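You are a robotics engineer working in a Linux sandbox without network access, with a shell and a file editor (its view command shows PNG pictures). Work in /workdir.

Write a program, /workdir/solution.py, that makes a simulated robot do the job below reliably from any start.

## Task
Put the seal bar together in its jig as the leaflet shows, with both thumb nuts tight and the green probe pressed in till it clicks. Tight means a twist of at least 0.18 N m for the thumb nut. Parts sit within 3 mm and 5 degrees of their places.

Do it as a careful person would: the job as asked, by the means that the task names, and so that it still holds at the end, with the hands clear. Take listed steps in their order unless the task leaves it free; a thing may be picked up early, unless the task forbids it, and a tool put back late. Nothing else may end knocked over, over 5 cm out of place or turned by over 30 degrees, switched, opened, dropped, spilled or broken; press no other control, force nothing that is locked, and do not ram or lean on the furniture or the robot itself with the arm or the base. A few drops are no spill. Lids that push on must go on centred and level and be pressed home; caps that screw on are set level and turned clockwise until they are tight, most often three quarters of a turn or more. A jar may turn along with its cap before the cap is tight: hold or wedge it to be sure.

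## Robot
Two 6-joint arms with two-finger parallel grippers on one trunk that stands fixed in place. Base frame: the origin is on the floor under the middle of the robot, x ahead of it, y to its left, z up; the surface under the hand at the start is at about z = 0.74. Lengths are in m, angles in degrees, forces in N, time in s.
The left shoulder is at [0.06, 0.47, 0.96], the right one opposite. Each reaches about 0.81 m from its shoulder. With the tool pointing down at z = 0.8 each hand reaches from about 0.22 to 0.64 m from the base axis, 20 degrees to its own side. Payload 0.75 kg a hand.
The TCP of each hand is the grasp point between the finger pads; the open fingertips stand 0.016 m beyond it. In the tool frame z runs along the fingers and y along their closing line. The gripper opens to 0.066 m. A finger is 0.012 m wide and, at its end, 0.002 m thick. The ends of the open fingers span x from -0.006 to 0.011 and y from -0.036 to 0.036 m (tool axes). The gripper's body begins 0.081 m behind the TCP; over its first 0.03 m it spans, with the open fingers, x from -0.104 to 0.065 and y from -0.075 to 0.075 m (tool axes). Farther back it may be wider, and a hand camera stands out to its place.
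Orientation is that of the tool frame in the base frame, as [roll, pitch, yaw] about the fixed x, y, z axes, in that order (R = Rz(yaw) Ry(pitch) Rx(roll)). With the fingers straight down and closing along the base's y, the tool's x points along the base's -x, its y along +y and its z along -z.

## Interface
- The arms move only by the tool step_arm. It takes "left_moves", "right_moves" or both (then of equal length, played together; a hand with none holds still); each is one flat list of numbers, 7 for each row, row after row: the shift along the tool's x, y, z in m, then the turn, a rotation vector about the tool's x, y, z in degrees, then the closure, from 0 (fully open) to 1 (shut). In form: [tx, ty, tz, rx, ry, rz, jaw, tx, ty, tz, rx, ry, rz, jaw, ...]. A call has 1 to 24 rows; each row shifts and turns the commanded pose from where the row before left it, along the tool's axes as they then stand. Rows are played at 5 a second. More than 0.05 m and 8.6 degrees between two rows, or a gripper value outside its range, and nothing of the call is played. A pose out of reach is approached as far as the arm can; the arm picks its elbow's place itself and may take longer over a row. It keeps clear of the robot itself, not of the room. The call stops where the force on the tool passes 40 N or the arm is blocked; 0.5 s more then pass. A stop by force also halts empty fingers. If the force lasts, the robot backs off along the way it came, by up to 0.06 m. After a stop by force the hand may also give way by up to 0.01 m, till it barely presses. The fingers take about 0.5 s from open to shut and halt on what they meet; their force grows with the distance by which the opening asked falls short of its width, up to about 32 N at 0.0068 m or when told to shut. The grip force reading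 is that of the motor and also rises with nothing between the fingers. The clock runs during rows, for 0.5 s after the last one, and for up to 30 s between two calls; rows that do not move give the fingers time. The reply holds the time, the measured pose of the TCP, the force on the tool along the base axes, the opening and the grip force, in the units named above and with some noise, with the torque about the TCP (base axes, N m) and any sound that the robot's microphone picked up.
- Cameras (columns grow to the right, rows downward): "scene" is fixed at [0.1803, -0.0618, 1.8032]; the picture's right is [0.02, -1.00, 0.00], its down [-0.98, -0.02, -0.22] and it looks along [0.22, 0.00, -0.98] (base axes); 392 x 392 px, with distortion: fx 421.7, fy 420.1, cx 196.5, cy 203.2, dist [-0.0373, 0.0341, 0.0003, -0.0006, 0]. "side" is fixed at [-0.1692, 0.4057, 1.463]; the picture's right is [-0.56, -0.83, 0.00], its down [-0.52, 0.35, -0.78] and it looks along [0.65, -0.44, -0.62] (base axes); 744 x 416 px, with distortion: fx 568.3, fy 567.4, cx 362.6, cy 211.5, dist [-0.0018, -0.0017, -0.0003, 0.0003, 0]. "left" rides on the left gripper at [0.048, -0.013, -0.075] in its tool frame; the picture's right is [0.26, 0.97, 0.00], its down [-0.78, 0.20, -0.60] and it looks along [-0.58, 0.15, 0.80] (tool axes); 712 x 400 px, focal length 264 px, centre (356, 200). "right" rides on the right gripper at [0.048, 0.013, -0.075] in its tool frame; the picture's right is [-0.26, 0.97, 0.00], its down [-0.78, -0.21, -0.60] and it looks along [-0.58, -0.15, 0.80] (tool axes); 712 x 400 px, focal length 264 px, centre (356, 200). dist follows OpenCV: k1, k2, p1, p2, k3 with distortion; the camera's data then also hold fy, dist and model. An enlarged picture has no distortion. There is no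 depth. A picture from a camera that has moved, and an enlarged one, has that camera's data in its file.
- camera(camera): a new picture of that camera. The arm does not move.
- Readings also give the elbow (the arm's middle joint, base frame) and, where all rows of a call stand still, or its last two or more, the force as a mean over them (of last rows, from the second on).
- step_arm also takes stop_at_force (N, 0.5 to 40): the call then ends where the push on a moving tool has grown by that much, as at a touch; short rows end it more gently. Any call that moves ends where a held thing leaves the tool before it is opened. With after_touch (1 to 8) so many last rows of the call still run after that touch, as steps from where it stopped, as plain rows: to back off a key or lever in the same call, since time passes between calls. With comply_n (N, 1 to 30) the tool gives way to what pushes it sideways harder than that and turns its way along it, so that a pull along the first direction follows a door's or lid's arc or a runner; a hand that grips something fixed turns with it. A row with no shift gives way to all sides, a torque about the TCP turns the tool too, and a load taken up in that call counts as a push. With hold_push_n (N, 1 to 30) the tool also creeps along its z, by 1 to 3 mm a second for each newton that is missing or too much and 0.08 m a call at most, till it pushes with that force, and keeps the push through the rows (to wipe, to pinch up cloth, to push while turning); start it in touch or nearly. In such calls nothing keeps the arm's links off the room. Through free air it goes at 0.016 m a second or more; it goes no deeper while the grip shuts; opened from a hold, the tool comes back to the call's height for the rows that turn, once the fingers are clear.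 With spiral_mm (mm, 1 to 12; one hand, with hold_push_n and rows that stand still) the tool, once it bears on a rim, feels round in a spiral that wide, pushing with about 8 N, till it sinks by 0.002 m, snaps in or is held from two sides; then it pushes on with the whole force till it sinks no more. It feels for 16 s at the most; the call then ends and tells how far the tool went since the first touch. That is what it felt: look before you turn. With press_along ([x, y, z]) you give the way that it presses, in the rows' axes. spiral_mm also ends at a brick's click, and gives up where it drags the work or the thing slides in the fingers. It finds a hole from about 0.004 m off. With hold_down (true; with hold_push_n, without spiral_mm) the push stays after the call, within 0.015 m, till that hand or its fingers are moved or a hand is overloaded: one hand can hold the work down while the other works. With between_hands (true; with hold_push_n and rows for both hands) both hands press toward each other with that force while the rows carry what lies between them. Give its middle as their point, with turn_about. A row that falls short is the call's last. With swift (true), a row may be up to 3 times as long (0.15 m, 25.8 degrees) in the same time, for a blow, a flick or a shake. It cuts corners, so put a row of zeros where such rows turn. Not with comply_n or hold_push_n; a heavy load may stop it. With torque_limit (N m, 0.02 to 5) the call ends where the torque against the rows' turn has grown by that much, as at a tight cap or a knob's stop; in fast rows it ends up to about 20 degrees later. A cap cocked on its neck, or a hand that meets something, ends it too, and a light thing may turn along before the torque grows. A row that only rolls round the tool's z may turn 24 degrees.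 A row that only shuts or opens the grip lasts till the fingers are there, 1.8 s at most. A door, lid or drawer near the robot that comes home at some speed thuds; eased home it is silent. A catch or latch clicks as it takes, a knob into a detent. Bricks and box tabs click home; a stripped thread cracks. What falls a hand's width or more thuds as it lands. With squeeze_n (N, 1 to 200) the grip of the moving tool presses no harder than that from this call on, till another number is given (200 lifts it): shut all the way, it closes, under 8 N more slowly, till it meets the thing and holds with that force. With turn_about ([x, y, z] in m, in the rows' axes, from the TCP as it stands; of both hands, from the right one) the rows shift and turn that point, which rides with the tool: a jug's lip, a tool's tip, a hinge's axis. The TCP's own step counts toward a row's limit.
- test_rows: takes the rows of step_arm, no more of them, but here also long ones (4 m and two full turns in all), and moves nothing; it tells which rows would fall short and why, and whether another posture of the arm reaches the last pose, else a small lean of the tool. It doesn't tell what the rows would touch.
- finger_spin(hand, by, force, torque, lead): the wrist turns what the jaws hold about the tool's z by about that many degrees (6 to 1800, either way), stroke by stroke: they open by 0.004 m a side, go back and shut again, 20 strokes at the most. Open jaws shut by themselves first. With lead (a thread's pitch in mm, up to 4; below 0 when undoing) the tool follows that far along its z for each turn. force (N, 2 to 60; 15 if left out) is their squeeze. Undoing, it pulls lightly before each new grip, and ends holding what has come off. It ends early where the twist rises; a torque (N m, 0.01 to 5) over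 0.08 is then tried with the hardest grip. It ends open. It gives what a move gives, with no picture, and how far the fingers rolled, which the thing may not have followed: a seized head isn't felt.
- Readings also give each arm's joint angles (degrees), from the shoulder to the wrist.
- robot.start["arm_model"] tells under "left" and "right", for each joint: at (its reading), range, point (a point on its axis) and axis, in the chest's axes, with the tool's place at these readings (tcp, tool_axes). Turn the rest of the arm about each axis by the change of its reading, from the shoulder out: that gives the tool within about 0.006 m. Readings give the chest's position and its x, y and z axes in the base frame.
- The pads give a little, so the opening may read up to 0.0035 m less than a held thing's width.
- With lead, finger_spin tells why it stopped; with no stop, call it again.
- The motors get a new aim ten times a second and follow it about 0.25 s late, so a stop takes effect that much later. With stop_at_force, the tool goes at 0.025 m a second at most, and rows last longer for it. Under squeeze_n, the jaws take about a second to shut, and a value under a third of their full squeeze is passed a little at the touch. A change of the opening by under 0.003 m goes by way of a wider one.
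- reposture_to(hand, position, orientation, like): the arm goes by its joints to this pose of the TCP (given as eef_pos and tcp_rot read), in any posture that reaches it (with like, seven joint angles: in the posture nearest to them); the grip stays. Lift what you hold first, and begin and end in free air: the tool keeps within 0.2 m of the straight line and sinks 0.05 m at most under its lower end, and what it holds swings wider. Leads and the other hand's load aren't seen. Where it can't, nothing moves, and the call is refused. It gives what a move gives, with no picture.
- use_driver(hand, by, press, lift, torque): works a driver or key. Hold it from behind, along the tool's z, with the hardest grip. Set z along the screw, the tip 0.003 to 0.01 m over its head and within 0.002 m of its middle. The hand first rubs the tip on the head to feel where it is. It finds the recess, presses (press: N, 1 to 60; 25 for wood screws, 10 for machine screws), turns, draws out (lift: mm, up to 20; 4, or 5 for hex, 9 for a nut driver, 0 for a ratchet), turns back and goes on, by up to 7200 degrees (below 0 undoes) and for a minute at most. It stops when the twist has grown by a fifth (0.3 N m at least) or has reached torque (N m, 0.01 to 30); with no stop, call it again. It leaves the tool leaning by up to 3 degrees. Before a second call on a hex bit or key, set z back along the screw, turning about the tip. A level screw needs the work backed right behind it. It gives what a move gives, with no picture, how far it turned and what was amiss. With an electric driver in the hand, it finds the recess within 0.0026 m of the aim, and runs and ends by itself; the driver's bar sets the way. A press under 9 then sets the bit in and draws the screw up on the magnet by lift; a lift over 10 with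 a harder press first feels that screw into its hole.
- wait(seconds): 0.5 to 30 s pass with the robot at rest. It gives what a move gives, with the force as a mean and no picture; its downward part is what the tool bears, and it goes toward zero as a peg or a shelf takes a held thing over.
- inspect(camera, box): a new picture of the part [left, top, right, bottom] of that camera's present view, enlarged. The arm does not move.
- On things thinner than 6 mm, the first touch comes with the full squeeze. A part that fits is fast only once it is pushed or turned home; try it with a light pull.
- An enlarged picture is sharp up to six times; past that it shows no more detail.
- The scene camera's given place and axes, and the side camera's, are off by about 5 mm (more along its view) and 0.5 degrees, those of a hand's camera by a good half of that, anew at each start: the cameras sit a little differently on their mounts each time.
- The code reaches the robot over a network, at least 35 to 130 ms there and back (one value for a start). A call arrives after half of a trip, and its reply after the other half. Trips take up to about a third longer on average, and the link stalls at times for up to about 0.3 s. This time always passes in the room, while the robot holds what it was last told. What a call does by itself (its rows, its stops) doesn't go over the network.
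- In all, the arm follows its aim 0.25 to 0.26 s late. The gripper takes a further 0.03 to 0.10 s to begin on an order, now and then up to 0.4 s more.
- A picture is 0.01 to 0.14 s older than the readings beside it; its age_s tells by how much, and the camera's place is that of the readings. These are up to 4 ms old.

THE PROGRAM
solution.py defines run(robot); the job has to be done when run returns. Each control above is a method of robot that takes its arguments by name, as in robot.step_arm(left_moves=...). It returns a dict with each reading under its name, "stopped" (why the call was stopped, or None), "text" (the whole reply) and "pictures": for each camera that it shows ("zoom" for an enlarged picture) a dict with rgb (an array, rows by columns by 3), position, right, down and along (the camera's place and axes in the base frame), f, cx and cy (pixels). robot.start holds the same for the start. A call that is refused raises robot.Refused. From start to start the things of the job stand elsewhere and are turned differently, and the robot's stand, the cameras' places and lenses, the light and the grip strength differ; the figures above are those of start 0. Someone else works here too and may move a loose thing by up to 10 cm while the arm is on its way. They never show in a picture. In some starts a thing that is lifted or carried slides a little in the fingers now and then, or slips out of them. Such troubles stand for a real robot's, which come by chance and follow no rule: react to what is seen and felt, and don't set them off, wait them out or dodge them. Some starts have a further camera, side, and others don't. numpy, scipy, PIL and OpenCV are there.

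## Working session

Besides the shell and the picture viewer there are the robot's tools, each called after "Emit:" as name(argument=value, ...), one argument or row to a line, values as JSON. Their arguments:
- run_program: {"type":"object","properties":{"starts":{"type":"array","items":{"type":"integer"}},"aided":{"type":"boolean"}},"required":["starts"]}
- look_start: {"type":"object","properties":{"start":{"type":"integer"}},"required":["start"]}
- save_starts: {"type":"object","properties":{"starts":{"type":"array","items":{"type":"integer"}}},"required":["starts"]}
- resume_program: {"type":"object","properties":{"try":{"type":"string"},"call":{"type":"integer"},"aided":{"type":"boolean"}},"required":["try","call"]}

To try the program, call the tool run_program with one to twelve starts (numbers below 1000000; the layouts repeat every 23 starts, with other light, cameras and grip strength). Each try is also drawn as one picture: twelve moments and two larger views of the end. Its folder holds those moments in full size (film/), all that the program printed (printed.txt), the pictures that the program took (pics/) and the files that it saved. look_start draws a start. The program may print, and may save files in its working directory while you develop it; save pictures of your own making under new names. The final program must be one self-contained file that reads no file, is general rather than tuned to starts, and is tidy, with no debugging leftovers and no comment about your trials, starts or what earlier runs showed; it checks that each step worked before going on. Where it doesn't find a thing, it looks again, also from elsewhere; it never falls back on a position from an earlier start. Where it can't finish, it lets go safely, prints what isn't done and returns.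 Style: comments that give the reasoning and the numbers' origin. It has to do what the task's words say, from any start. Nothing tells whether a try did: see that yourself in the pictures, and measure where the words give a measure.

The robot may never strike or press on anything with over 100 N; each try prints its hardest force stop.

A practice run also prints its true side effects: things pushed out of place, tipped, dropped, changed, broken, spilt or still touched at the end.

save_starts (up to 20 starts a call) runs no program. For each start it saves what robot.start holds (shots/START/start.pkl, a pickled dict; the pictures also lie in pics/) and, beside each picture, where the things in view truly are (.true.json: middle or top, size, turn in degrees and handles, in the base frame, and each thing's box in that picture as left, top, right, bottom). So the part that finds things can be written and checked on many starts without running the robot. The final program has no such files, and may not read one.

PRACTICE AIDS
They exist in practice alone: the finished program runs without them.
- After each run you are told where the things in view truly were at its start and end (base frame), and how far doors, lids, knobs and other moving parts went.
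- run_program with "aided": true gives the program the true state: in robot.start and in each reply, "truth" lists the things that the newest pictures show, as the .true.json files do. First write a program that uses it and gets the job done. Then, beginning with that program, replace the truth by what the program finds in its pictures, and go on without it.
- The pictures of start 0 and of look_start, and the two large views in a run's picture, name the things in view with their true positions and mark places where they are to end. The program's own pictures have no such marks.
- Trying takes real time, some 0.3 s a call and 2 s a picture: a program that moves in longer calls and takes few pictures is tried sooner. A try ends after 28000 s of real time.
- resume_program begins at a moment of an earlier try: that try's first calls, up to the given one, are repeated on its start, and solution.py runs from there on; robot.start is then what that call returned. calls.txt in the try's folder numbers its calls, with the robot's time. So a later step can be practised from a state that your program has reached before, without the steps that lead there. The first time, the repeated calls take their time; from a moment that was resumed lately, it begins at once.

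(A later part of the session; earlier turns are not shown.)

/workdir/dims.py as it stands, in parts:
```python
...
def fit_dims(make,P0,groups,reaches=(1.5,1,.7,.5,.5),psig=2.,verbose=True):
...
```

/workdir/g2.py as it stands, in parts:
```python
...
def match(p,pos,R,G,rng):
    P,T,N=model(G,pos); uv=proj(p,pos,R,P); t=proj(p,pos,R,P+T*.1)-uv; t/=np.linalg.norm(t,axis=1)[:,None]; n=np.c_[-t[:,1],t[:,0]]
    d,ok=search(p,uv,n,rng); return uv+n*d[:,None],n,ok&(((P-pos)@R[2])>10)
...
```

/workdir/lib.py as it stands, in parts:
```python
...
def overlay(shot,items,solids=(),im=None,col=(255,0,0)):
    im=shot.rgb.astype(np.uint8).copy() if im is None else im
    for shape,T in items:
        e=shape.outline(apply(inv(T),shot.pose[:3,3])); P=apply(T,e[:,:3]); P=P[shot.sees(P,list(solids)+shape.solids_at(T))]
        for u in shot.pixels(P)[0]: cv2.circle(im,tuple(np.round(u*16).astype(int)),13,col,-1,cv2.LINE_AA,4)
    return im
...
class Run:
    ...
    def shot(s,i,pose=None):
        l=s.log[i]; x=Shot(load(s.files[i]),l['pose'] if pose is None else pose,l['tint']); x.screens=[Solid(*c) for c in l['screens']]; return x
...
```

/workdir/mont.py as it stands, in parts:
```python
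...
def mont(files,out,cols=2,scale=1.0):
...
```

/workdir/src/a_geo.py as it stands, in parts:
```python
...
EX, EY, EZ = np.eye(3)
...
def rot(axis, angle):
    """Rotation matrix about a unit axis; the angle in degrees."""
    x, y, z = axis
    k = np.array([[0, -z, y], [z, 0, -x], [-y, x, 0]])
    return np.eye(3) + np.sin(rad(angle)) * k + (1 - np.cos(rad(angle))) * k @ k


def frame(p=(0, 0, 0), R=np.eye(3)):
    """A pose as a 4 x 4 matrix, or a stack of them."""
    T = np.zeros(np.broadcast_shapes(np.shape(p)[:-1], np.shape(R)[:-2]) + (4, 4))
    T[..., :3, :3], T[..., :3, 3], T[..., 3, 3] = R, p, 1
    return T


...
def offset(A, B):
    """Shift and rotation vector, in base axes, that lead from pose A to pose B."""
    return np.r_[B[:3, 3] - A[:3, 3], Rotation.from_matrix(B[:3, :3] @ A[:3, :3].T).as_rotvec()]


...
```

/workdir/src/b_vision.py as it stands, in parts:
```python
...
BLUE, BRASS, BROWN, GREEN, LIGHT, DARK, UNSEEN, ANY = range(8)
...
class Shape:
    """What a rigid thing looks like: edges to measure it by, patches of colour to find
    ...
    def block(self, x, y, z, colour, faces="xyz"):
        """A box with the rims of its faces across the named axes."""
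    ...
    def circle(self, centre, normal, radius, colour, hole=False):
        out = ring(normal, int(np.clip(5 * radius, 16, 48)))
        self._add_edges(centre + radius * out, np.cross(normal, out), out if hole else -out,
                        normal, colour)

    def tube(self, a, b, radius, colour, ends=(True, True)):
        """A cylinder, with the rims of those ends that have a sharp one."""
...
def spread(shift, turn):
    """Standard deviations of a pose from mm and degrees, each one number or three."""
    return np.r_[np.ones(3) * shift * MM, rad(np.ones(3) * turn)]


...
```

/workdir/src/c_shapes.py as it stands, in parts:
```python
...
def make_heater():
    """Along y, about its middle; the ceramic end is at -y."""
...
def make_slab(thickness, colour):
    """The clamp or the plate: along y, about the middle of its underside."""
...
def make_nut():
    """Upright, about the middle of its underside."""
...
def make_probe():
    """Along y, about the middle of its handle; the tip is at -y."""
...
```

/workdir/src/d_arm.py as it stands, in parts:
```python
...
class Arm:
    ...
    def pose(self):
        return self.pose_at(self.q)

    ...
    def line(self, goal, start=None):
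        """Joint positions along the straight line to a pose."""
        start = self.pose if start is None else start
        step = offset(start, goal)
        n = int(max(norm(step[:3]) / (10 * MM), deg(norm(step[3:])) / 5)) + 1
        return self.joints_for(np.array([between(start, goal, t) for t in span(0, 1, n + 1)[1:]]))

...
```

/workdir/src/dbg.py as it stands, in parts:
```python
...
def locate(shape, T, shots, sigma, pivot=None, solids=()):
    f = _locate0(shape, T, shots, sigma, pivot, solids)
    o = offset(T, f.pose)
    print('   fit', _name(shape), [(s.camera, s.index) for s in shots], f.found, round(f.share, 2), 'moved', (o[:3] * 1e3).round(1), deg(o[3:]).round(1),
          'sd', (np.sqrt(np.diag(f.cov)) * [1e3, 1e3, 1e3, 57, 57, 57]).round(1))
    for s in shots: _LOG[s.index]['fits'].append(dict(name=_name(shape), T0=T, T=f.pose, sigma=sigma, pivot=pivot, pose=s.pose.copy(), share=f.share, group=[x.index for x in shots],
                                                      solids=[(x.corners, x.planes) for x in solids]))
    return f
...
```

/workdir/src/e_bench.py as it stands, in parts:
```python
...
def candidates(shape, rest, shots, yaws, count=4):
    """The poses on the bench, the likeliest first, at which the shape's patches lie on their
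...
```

View /workdir/v/a.png

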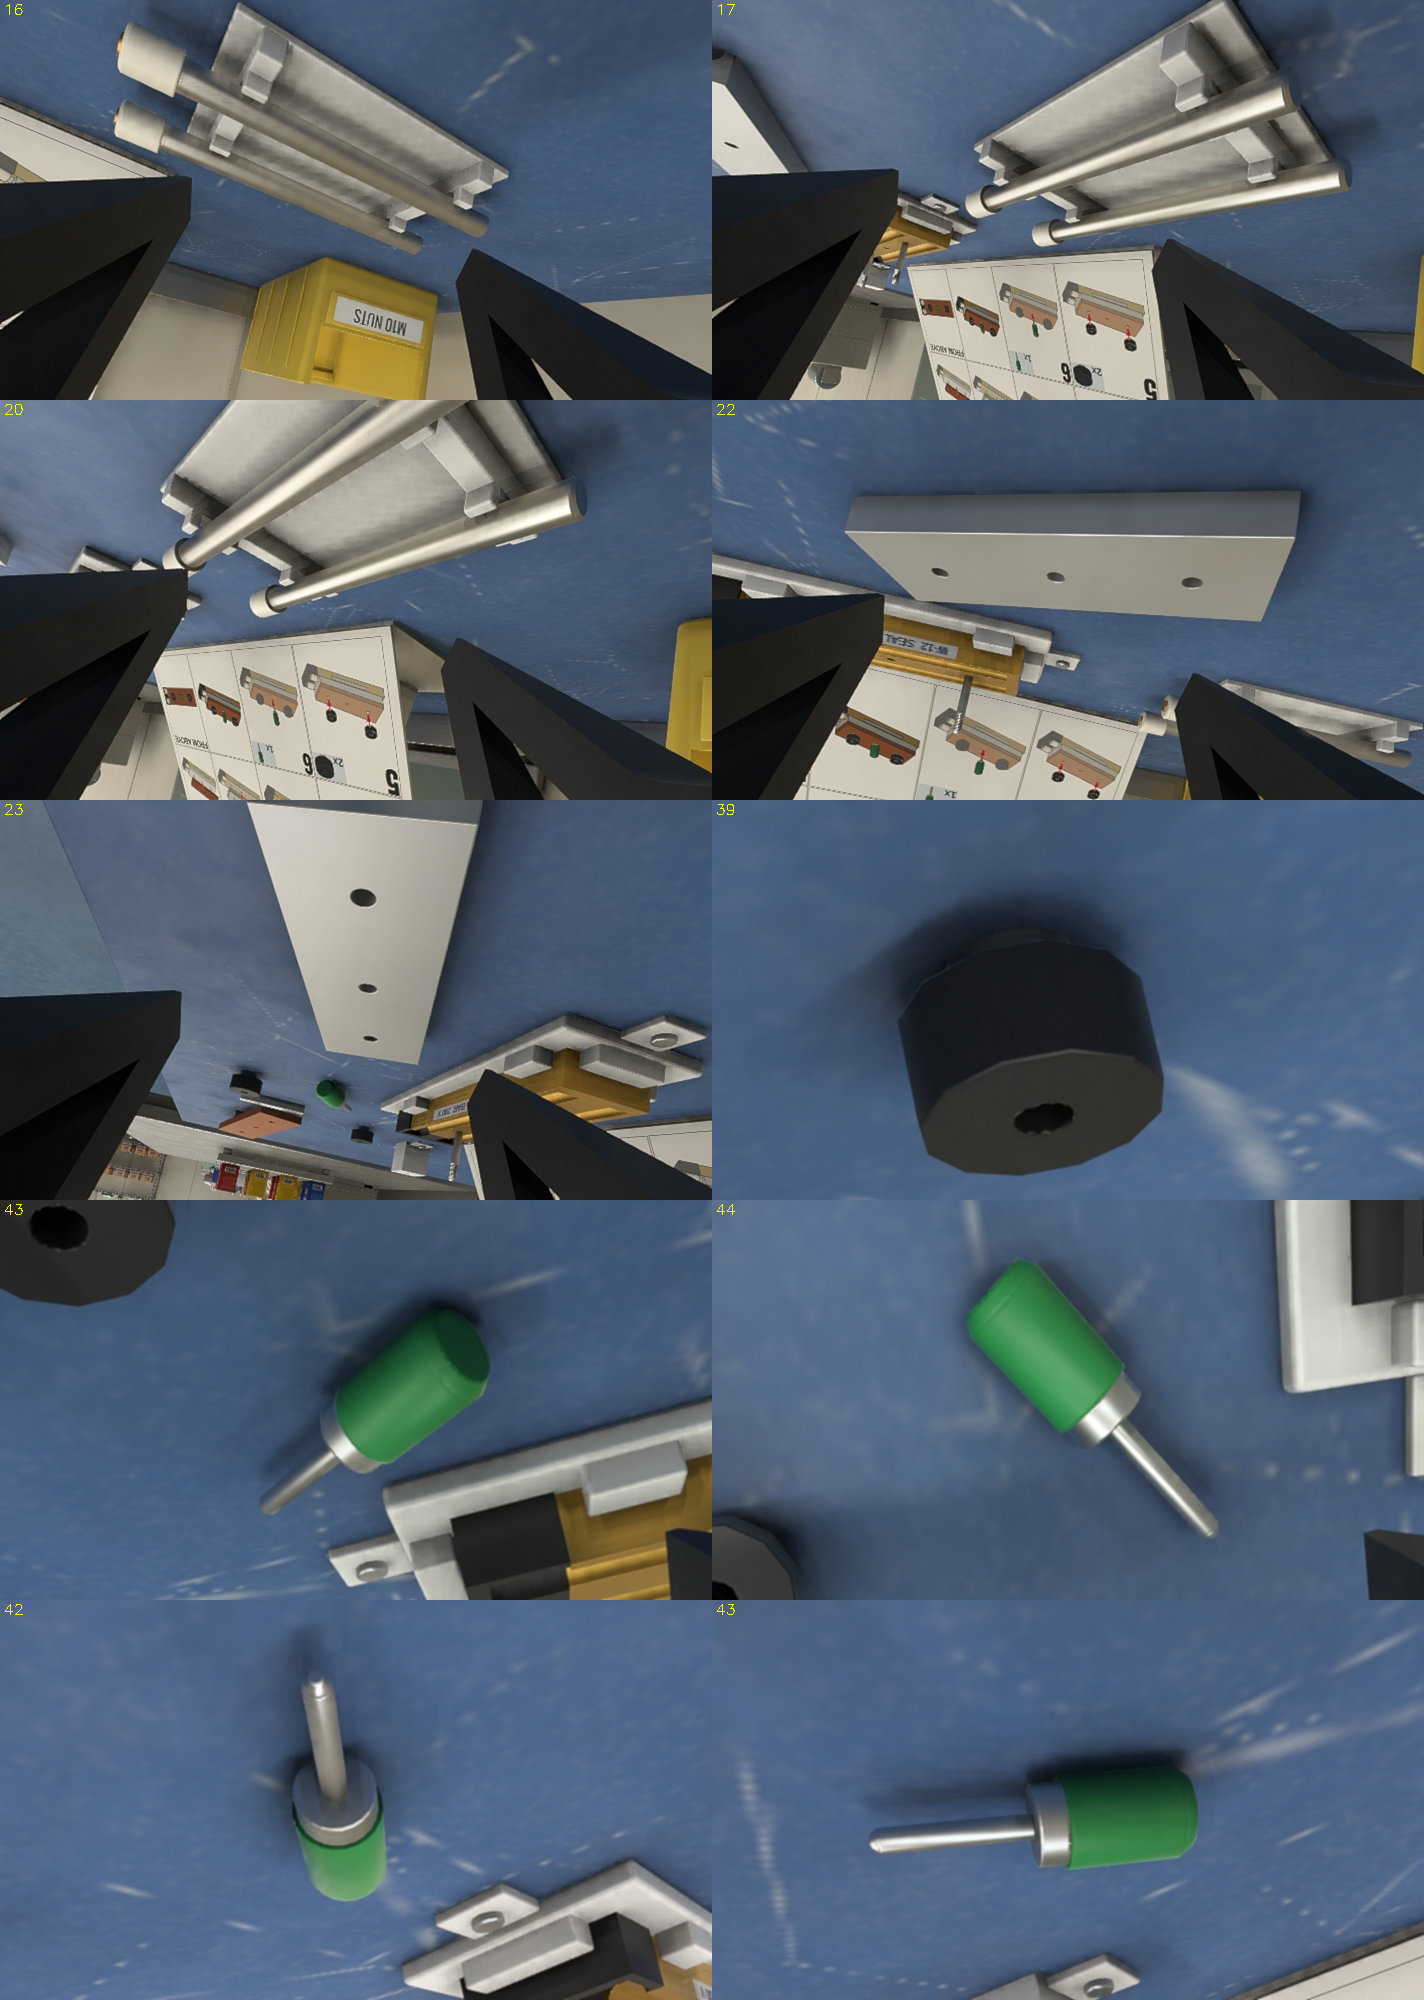

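```bash
cd /workdir && cat > g7.py <<'E'
from dims import *
import re,sys
def views(word):
    out=[]
    for d,off in(('008_start0',(.0009,-.008)),('008_start1',(.0076,-.0033)),('008_start16',(.0055,.0073))):
        r=Run(d)
        for l in open(r.d+'/printed.txt'):
            m=re.match(r'view (.*?) (\d+) (\{.*)',l)
            if m and word in m[1] and (word!='heater' or 'cart' in m[1]):
                t=eval(m[3]); i=int(m[2]); out.append((r.shot(i),np.array(t['centre'])+[*off,0],t,d,i))
    return out
def heater(P,_):
    s=Shape()
    s.tube((0,P['c1'],0),(0,91,0),P['r'],ANY,(False,True))
    s.tube((0,P['c0'],0),(0,P['c1'],0),P['rc'],ANY,(False,True))
    s.circle((0,P['c2'],0),-EY,P['rc2'],ANY)
    s.circle((0,-91,0),-EY,P['rt'],ANY)
    s.patches=make_heater().patches
    return s
def slab(th,col):
    def f(P,_):
        s=Shape(); s.block((-P['w'],P['w']),(-80,80),(th-P['t'],th),col)
        for y in(-P['y'],0,P['y']): s.circle((0,y,th),EZ,P['r'] if y else P['rm'],col,hole=True)
        s.patches=make_slab(th,LIGHT if th>12 else BROWN).patches; return s
    return f
def nut(P,_):
    s=Shape(); s.tube((0,0,P['z']),(0,0,19),13.8,DARK); s.tube((0,0,0),(0,0,P['z']),P['rb'],DARK,(True,False)); s.circle((0,0,19),EZ,P['r'],ANY,hole=True); s.patches=make_nut().patches; return s
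def probe(P,_):
    s=Shape()
    s.tube((0,P['g0'],0),(0,P['g1'],0),9,GREEN,(True,False)); s.circle((0,14,0),EY,P['rt'],GREEN)
    s.tube((0,P['c0'],0),(0,P['g0'],0),P['rc'],ANY,(True,False))
    s.tube((0,P['s0'],0),(0,P['c0'],0),P['rs'],ANY,(False,False)); s.circle((0,-52,0),-EY,P['tip'],ANY)
    s.line((0,-52,-1),(0,-52,1),EY,EX,ANY); s.line((0,-52,-1),(0,-52,1),EY,-EX,ANY);s.line((-1,-52,0),(1,-52,0),EY,EZ,ANY)
    s.patches=make_probe().patches; return s
w=sys.argv[1]
make,P,T0={'heater':(heater,dict(c1=-70,c0=-88,c2=-90,r=6,rc=8.5,rc2=6.5,rt=3.5),lambda c,t:[frame(c)]),
 'clamp':(slab(16,ANY),dict(w=27,t=16,y=52,r=3.75,rm=3.75),lambda c,t:[frame(c-[0,0,.008],rot(EZ,t['yaw']+90))]),
 'plate':(slab(10,BROWN),dict(w=27,t=10,y=52,r=3.75,rm=3.75),lambda c,t:[frame(c-[0,0,.005],rot(EZ,t['yaw']+90))]),
 'nut':(nut,dict(z=5,rb=8,r=3.5),lambda c,t:[frame(c-[0,0,.009])]),
 'probe':(probe,dict(g0=-12,g1=11,rt=6.5,c0=-19,rc=8,s0=-50,rs=2.4,tip=1),lambda c,t:[frame(c,rot(EZ,a))@frame((0,.019,0)) for a in range(0,360,15)])}[w]
G=[];V=views(w)
for sh,c,t,d,i in V:
    S=make(P,0); Ts=T0(c,t); sig=spread(4,2)
    if len(Ts)>1: Ts=candidates(S,frame((0,0,.009)),[sh],range(0,360,6),1); sig=spread(4,(1,1,5))
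    if not Ts: print('none',d,i); continue
    f=locate(S,Ts[0],[sh],sig); print(d,i,f.found,round(f.share,2),(offset(Ts[0],f.pose)*[1e3,1e3,1e3,57,57,57]).round(1),f.pose[2,3].round(4))
    if f.share>.45: G.append(dict(shots=[(sh,0)],T=f.pose,sigma=spread(3,1.5)))
P,T=fit_dims(make,P,G,(2,1.5,1,1,.7,.5))
mont([overlay(g['shots'][0][0],[(make(P,0),t)]) for g,t in list(zip(G,T))[:6]],'v/a.png',2,1)
E
for w in heater clamp plate nut probe; do echo $w; python3 g7.py $w; cp v/a.png v/d_$w.png; done
```

```text
heater
008_start0 17 63 0.43 [ 1.5 -0.4  0.8 -0.6  0.  -1. ] 0.7608
008_start0 18 59 0.29 [ 8.1  1.1  1.8  1.9  0.  -0.3] 0.7618
008_start0 19 72 0.44 [  1.  -10.3 -10.3   0.7  -0.    0.3] 0.7497
008_start0 20 122 0.71 [-0.7 -0.5  4.7  1.1 -0.   2.1] 0.7647
008_start0 21 82 0.4 [ 6.4 -6.6  3.   2.  -0.   0.5] 0.763
008_start0 22 55 0.31 [  2.6 -12.9 -10.1   3.2   0.    2.4] 0.7499
008_start1 16 121 0.83 [-0.4  0.3  2.1 -0.4 -0.  -0.1] 0.7621
008_start1 17 80 0.39 [-1.2  0.7  1.1  0.7 -0.   1.7] 0.7611
008_start1 18 136 0.91 [-0.3 -1.5  2.1  1.9 -0.   1. ] 0.7621
008_start1 19 110 0.78 [-3.1  0.1  3.9  1.1 -0.   2.2] 0.7639
008_start1 20 103 0.5 [ 0.6 -6.7 -0.1 -0.3  0.   3.6] 0.7599
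008_start1 21 136 0.91 [-0.8 -1.1  3.2  2.  -0.   1. ] 0.7632
008_start16 17 126 0.86 [ 1.5 -0.7  2.  -0.1 -0.  -0.1] 0.762
008_start16 18 110 0.6 [-1.2 10.3  6.  -0.7 -0.  -1. ] 0.766
008_start16 19 126 0.91 [ 1.3 -0.5  2.8  1.9 -0.   0.5] 0.7628
008_start16 20 111 0.76 [-0.7 -0.5  3.3  1.5  0.   2.4] 0.7633
008_start16 21 141 0.68 [ 0.6 -2.4  4.6  2.8  0.   3.3] 0.7646
008_start16 22 111 0.78 [ 1.6 -1.1  1.8  1.1  0.   0.3] 0.7618
2 inl 1497 / 1927 c1=-70.12(0.74) c0=-88.00(2.00) c2=-90.00(2.00) r=6.11(0.03) rc=8.35(0.04) rc2=6.50(2.00) rt=3.50(2.00)
1.5 inl 1471 / 1871 c1=-70.01(0.73) c0=-88.00(2.00) c2=-90.00(2.00) r=6.11(0.03) rc=8.35(0.04) rc2=6.50(2.00) rt=3.50(2.00)
1 inl 1474 / 1871 c1=-69.96(0.73) c0=-88.00(2.00) c2=-90.00(2.00) r=6.11(0.03) rc=8.37(0.04) rc2=6.50(2.00) rt=3.50(2.00)
1 inl 1488 / 1892 c1=-69.93(0.73) c0=-88.00(2.00) c2=-90.00(2.00) r=6.11(0.03) rc=8.37(0.04) rc2=6.50(2.00) rt=3.50(2.00)
0.7 inl 1489 / 1892 c1=-69.94(0.73) c0=-88.00(2.00) c2=-90.00(2.00) r=6.11(0.03) rc=8.37(0.04) rc2=6.50(2.00) rt=3.50(2.00)
0.5 inl 1488 / 1892 c1=-70.01(0.73) c0=-88.00(2.00) c2=-90.00(2.00) r=6.11(0.03) rc=8.37(0.04) rc2=6.50(2.00) rt=3.50(2.00)
clamp
008_start0 23 245 0.79 [ 2.5  1.4  0.2 -0.1 -0.4  0.3] 0.7402
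008_start0 24 186 1.0 [ 2.7  1.3 -0.5 -0.3 -0.1  0.5] 0.7395
008_start1 22 253 0.81 [ 1.4  1.9 -0.   0.2 -0.4  0.7] 0.74
008_start1 23 204 0.97 [ 1.  -1.4  0.4  0.1  0.2  0.8] 0.7404
008_start1 24 191 1.0 [ 0.   0.3 -1.   0.1 -0.6  1. ] 0.739
008_start16 23 239 0.79 [ 1.4 -0.2  1.   0.1 -0.3  0.1] 0.741
008_start16 24 260 0.78 [ 3.4  0.6  1.6 -0.1 -0.3 -0.1] 0.7416
008_start16 25 146 1.0 [1.3 0.4 0.5 0.  0.3 0. ] 0.7405
2 inl 1964 / 1994 w=26.94(0.03) t=15.19(0.03) y=52.09(0.04) r=3.62(0.02) rm=3.58(0.03)
1.5 inl 1943 / 1976 w=26.94(0.03) t=15.18(0.03) y=52.09(0.04) r=3.61(0.02) rm=3.57(0.04)
1 inl 1933 / 1976 w=26.94(0.03) t=15.17(0.03) y=52.10(0.04) r=3.60(0.03) rm=3.57(0.04)
1 inl 1932 / 1976 w=26.95(0.03) t=15.17(0.03) y=52.11(0.04) r=3.60(0.03) rm=3.57(0.04)
0.7 inl 1919 / 1961 w=26.95(0.03) t=15.17(0.03) y=52.10(0.04) r=3.60(0.01) rm=3.57(0.04)
0.5 inl 1931 / 1976 w=26.95(0.03) t=15.17(0.03) y=52.11(0.04) r=3.60(0.03) rm=3.57(0.04)
plate
008_start0 33 245 0.92 [-1.1  4.   0.3 15.   0.4 -0. ] 0.7473
008_start0 34 103 0.3 [-5.3  3.2 -1.6  5.   0.1  0.8] 0.7454
008_start0 35 12 0.07 [-0.8 -1.2 -0.8  0.8 -0.4 -0.7] 0.7462
008_start1 33 287 0.83 [-0.5  3.1  0.7 -4.  -1.1  0.7] 0.7497
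008_start1 34 222 0.72 [ 0.   0.3  0.8 -4.8 -0.3  0.2] 0.7498
008_start1 35 153 0.94 [-1.7  0.5 -0.7 -4.8 -0.1  0.5] 0.7483
2 inl 1058 / 1080 w=27.01(0.05) t=9.35(0.04) y=52.04(0.05) r=3.52(0.03) rm=3.50(0.05)
1.5 inl 1046 / 1070 w=27.01(0.05) t=9.34(0.04) y=52.03(0.06) r=3.52(0.03) rm=3.49(0.05)
1 inl 1047 / 1070 w=27.01(0.05) t=9.33(0.04) y=52.03(0.06) r=3.52(0.03) rm=3.49(0.05)
1 inl 1047 / 1070 w=27.02(0.05) t=9.33(0.04) y=52.03(0.06) r=3.52(0.03) rm=3.49(0.05)
0.7 inl 1046 / 1070 w=27.01(0.05) t=9.33(0.04) y=52.03(0.06) r=3.52(0.03) rm=3.49(0.05)
0.5 inl 1047 / 1070 w=27.01(0.05) t=9.33(0.04) y=52.03(0.06) r=3.52(0.03) rm=3.49(0.05)
nut
008_start0 36 101 0.68 [ 0.5  0.7 -0.1 -0.3 -0.2  0. ] 0.7399
008_start0 37 98 0.67 [ 1.8 -0.5 -0.6  0.5 -0.2  0. ] 0.7394
008_start0 38 76 0.85 [ 0.9  0.2 -2.4  1.5 -0.3 -0. ] 0.7376
008_start0 39 94 0.66 [-0.6  0.3  0.  -0.7  0.3 -0. ] 0.74
008_start0 40 92 0.63 [ 5.3 -2.6 -2.  -0.1 -0.5 -0. ] 0.738
008_start0 41 93 0.93 [ 1.6 -0.9 -4.3  0.7 -0.5 -0. ] 0.7357
008_start1 36 45 0.3 [ 0.1  4.9 -3.2 -8.9  2.4  0. ] 0.7368
008_start1 37 93 0.62 [ 2.9  1.5  0.4  0.1 -0.3 -0. ] 0.7404
008_start1 38 95 0.83 [ 1.2  0.3 -4.1 -1.2 -0.3 -0. ] 0.7359
008_start1 39 89 0.6 [-0.1  2.8  0.8  0.4 -0.5  0. ] 0.7408
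008_start1 40 104 0.71 [ 5.  -2.4 -1.6 -0.4 -0.8 -0. ] 0.7384
008_start1 41 107 0.92 [ 0.3 -1.  -4.  -1.1 -0.1  0. ] 0.736
2 inl 1087 / 1443 z=6.31(0.04) rb=6.92(0.08) r=3.43(0.02)
1.5 inl 1089 / 1426 z=6.36(0.04) rb=6.92(0.10) r=3.43(0.02)
1 inl 1104 / 1429 z=6.36(0.04) rb=7.09(0.09) r=3.44(0.02)
1 inl 1110 / 1432 z=6.37(0.04) rb=7.30(0.08) r=3.44(0.02)
0.7 inl 1132 / 1437 z=6.35(0.04) rb=7.38(0.07) r=3.44(0.02)
0.5 inl 1145 / 1438 z=6.36(0.04) rb=7.36(0.07) r=3.44(0.02)
probe
008_start0 42 169 0.71 [-4.8 -6.  -0.6 -0.4  0.3 -0.1] 0.7484
008_start0 43 70 0.28 [-1.   0.6  1.  -1.2  1.2 -3.2] 0.75
008_start0 44 137 0.87 [ 0.4 -2.4 -0.8 -0.4  0.3 -0.2] 0.7482
008_start1 42 113 0.46 [-2.  -3.2  2.2 -0.3 -0.2  6.9] 0.7512
008_start1 43 61 0.34 [-1.6 -0.2  2.5  1.3  1.   1.1] 0.7515
008_start1 44 126 0.78 [ 0.3 -1.  -0.8  0.7  0.6  1.6] 0.7482
2 inl 521 / 804 g0=-13.05(0.19) g1=11.00(2.00) rt=6.50(2.00) c0=-19.13(0.17) rc=7.99(0.04) s0=-50.00(2.00) rs=2.51(0.02) tip=1.13(0.06)
1.5 inl 560 / 801 g0=-13.09(0.19) g1=11.00(2.00) rt=6.50(2.00) c0=-19.16(0.18) rc=7.98(0.04) s0=-50.00(2.00) rs=2.51(0.02) tip=1.12(0.06)
1 inl 586 / 801 g0=-13.11(0.21) g1=11.00(2.00) rt=6.50(2.00) c0=-19.19(0.19) rc=7.97(0.04) s0=-50.00(2.00) rs=2.50(0.02) tip=1.09(0.07)
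1 inl 578 / 801 g0=-13.05(0.20) g1=11.00(2.00) rt=6.50(2.00) c0=-19.12(0.19) rc=7.98(0.04) s0=-50.00(2.00) rs=2.50(0.02) tip=1.09(0.06)
0.7 inl 582 / 801 g0=-12.96(0.21) g1=11.00(2.00) rt=6.50(2.00) c0=-19.02(0.20) rc=8.00(0.04) s0=-50.00(2.00) rs=2.50(0.02) tip=1.10(0.06)
0.5 inl 587 / 793 g0=-12.99(0.22) g1=11.00(2.00) rt=6.50(2.00) c0=-19.01(0.20) rc=8.03(0.02) s0=-50.00(2.00) rs=2.50(0.02) tip=1.12(0.06)
```

```bash
cd /workdir; ls; cat build.sh; wc -l src/*
```

```text
build.sh
dev.py
dims.py
g1.py
g2.py
g3.py
g4.py
g5.py
g6.py
g7.py
lib.py
mont.py
pics
runs
shots
show.py
solution.py
src
start0
t1.py
t2.py
t3.py
t4.py
v
#!/bin/bash
# build.sh [extra files]: core modules + extras -> solution.py
cd /workdir; cat src/a_geo.py src/b_vision.py src/c_shapes.py src/d_arm.py src/e_bench.py src/f_eyes.py $(for f in "$@"; do echo src/$f.py; done) > solution.py; python3 -c "exec(open('/workdir/solution.py').read())"
  113 src/a_geo.py
  282 src/b_vision.py
  128 src/c_shapes.py
  243 src/d_arm.py
   39 src/dbg.py
  101 src/e_bench.py
   83 src/f_eyes.py
   66 src/k0.py
   38 src/x0.py
   18 src/x1.py
   15 src/x2.py
   28 src/x3.py
   35 src/x4.py
   12 src/x5.py
 1201 total
```

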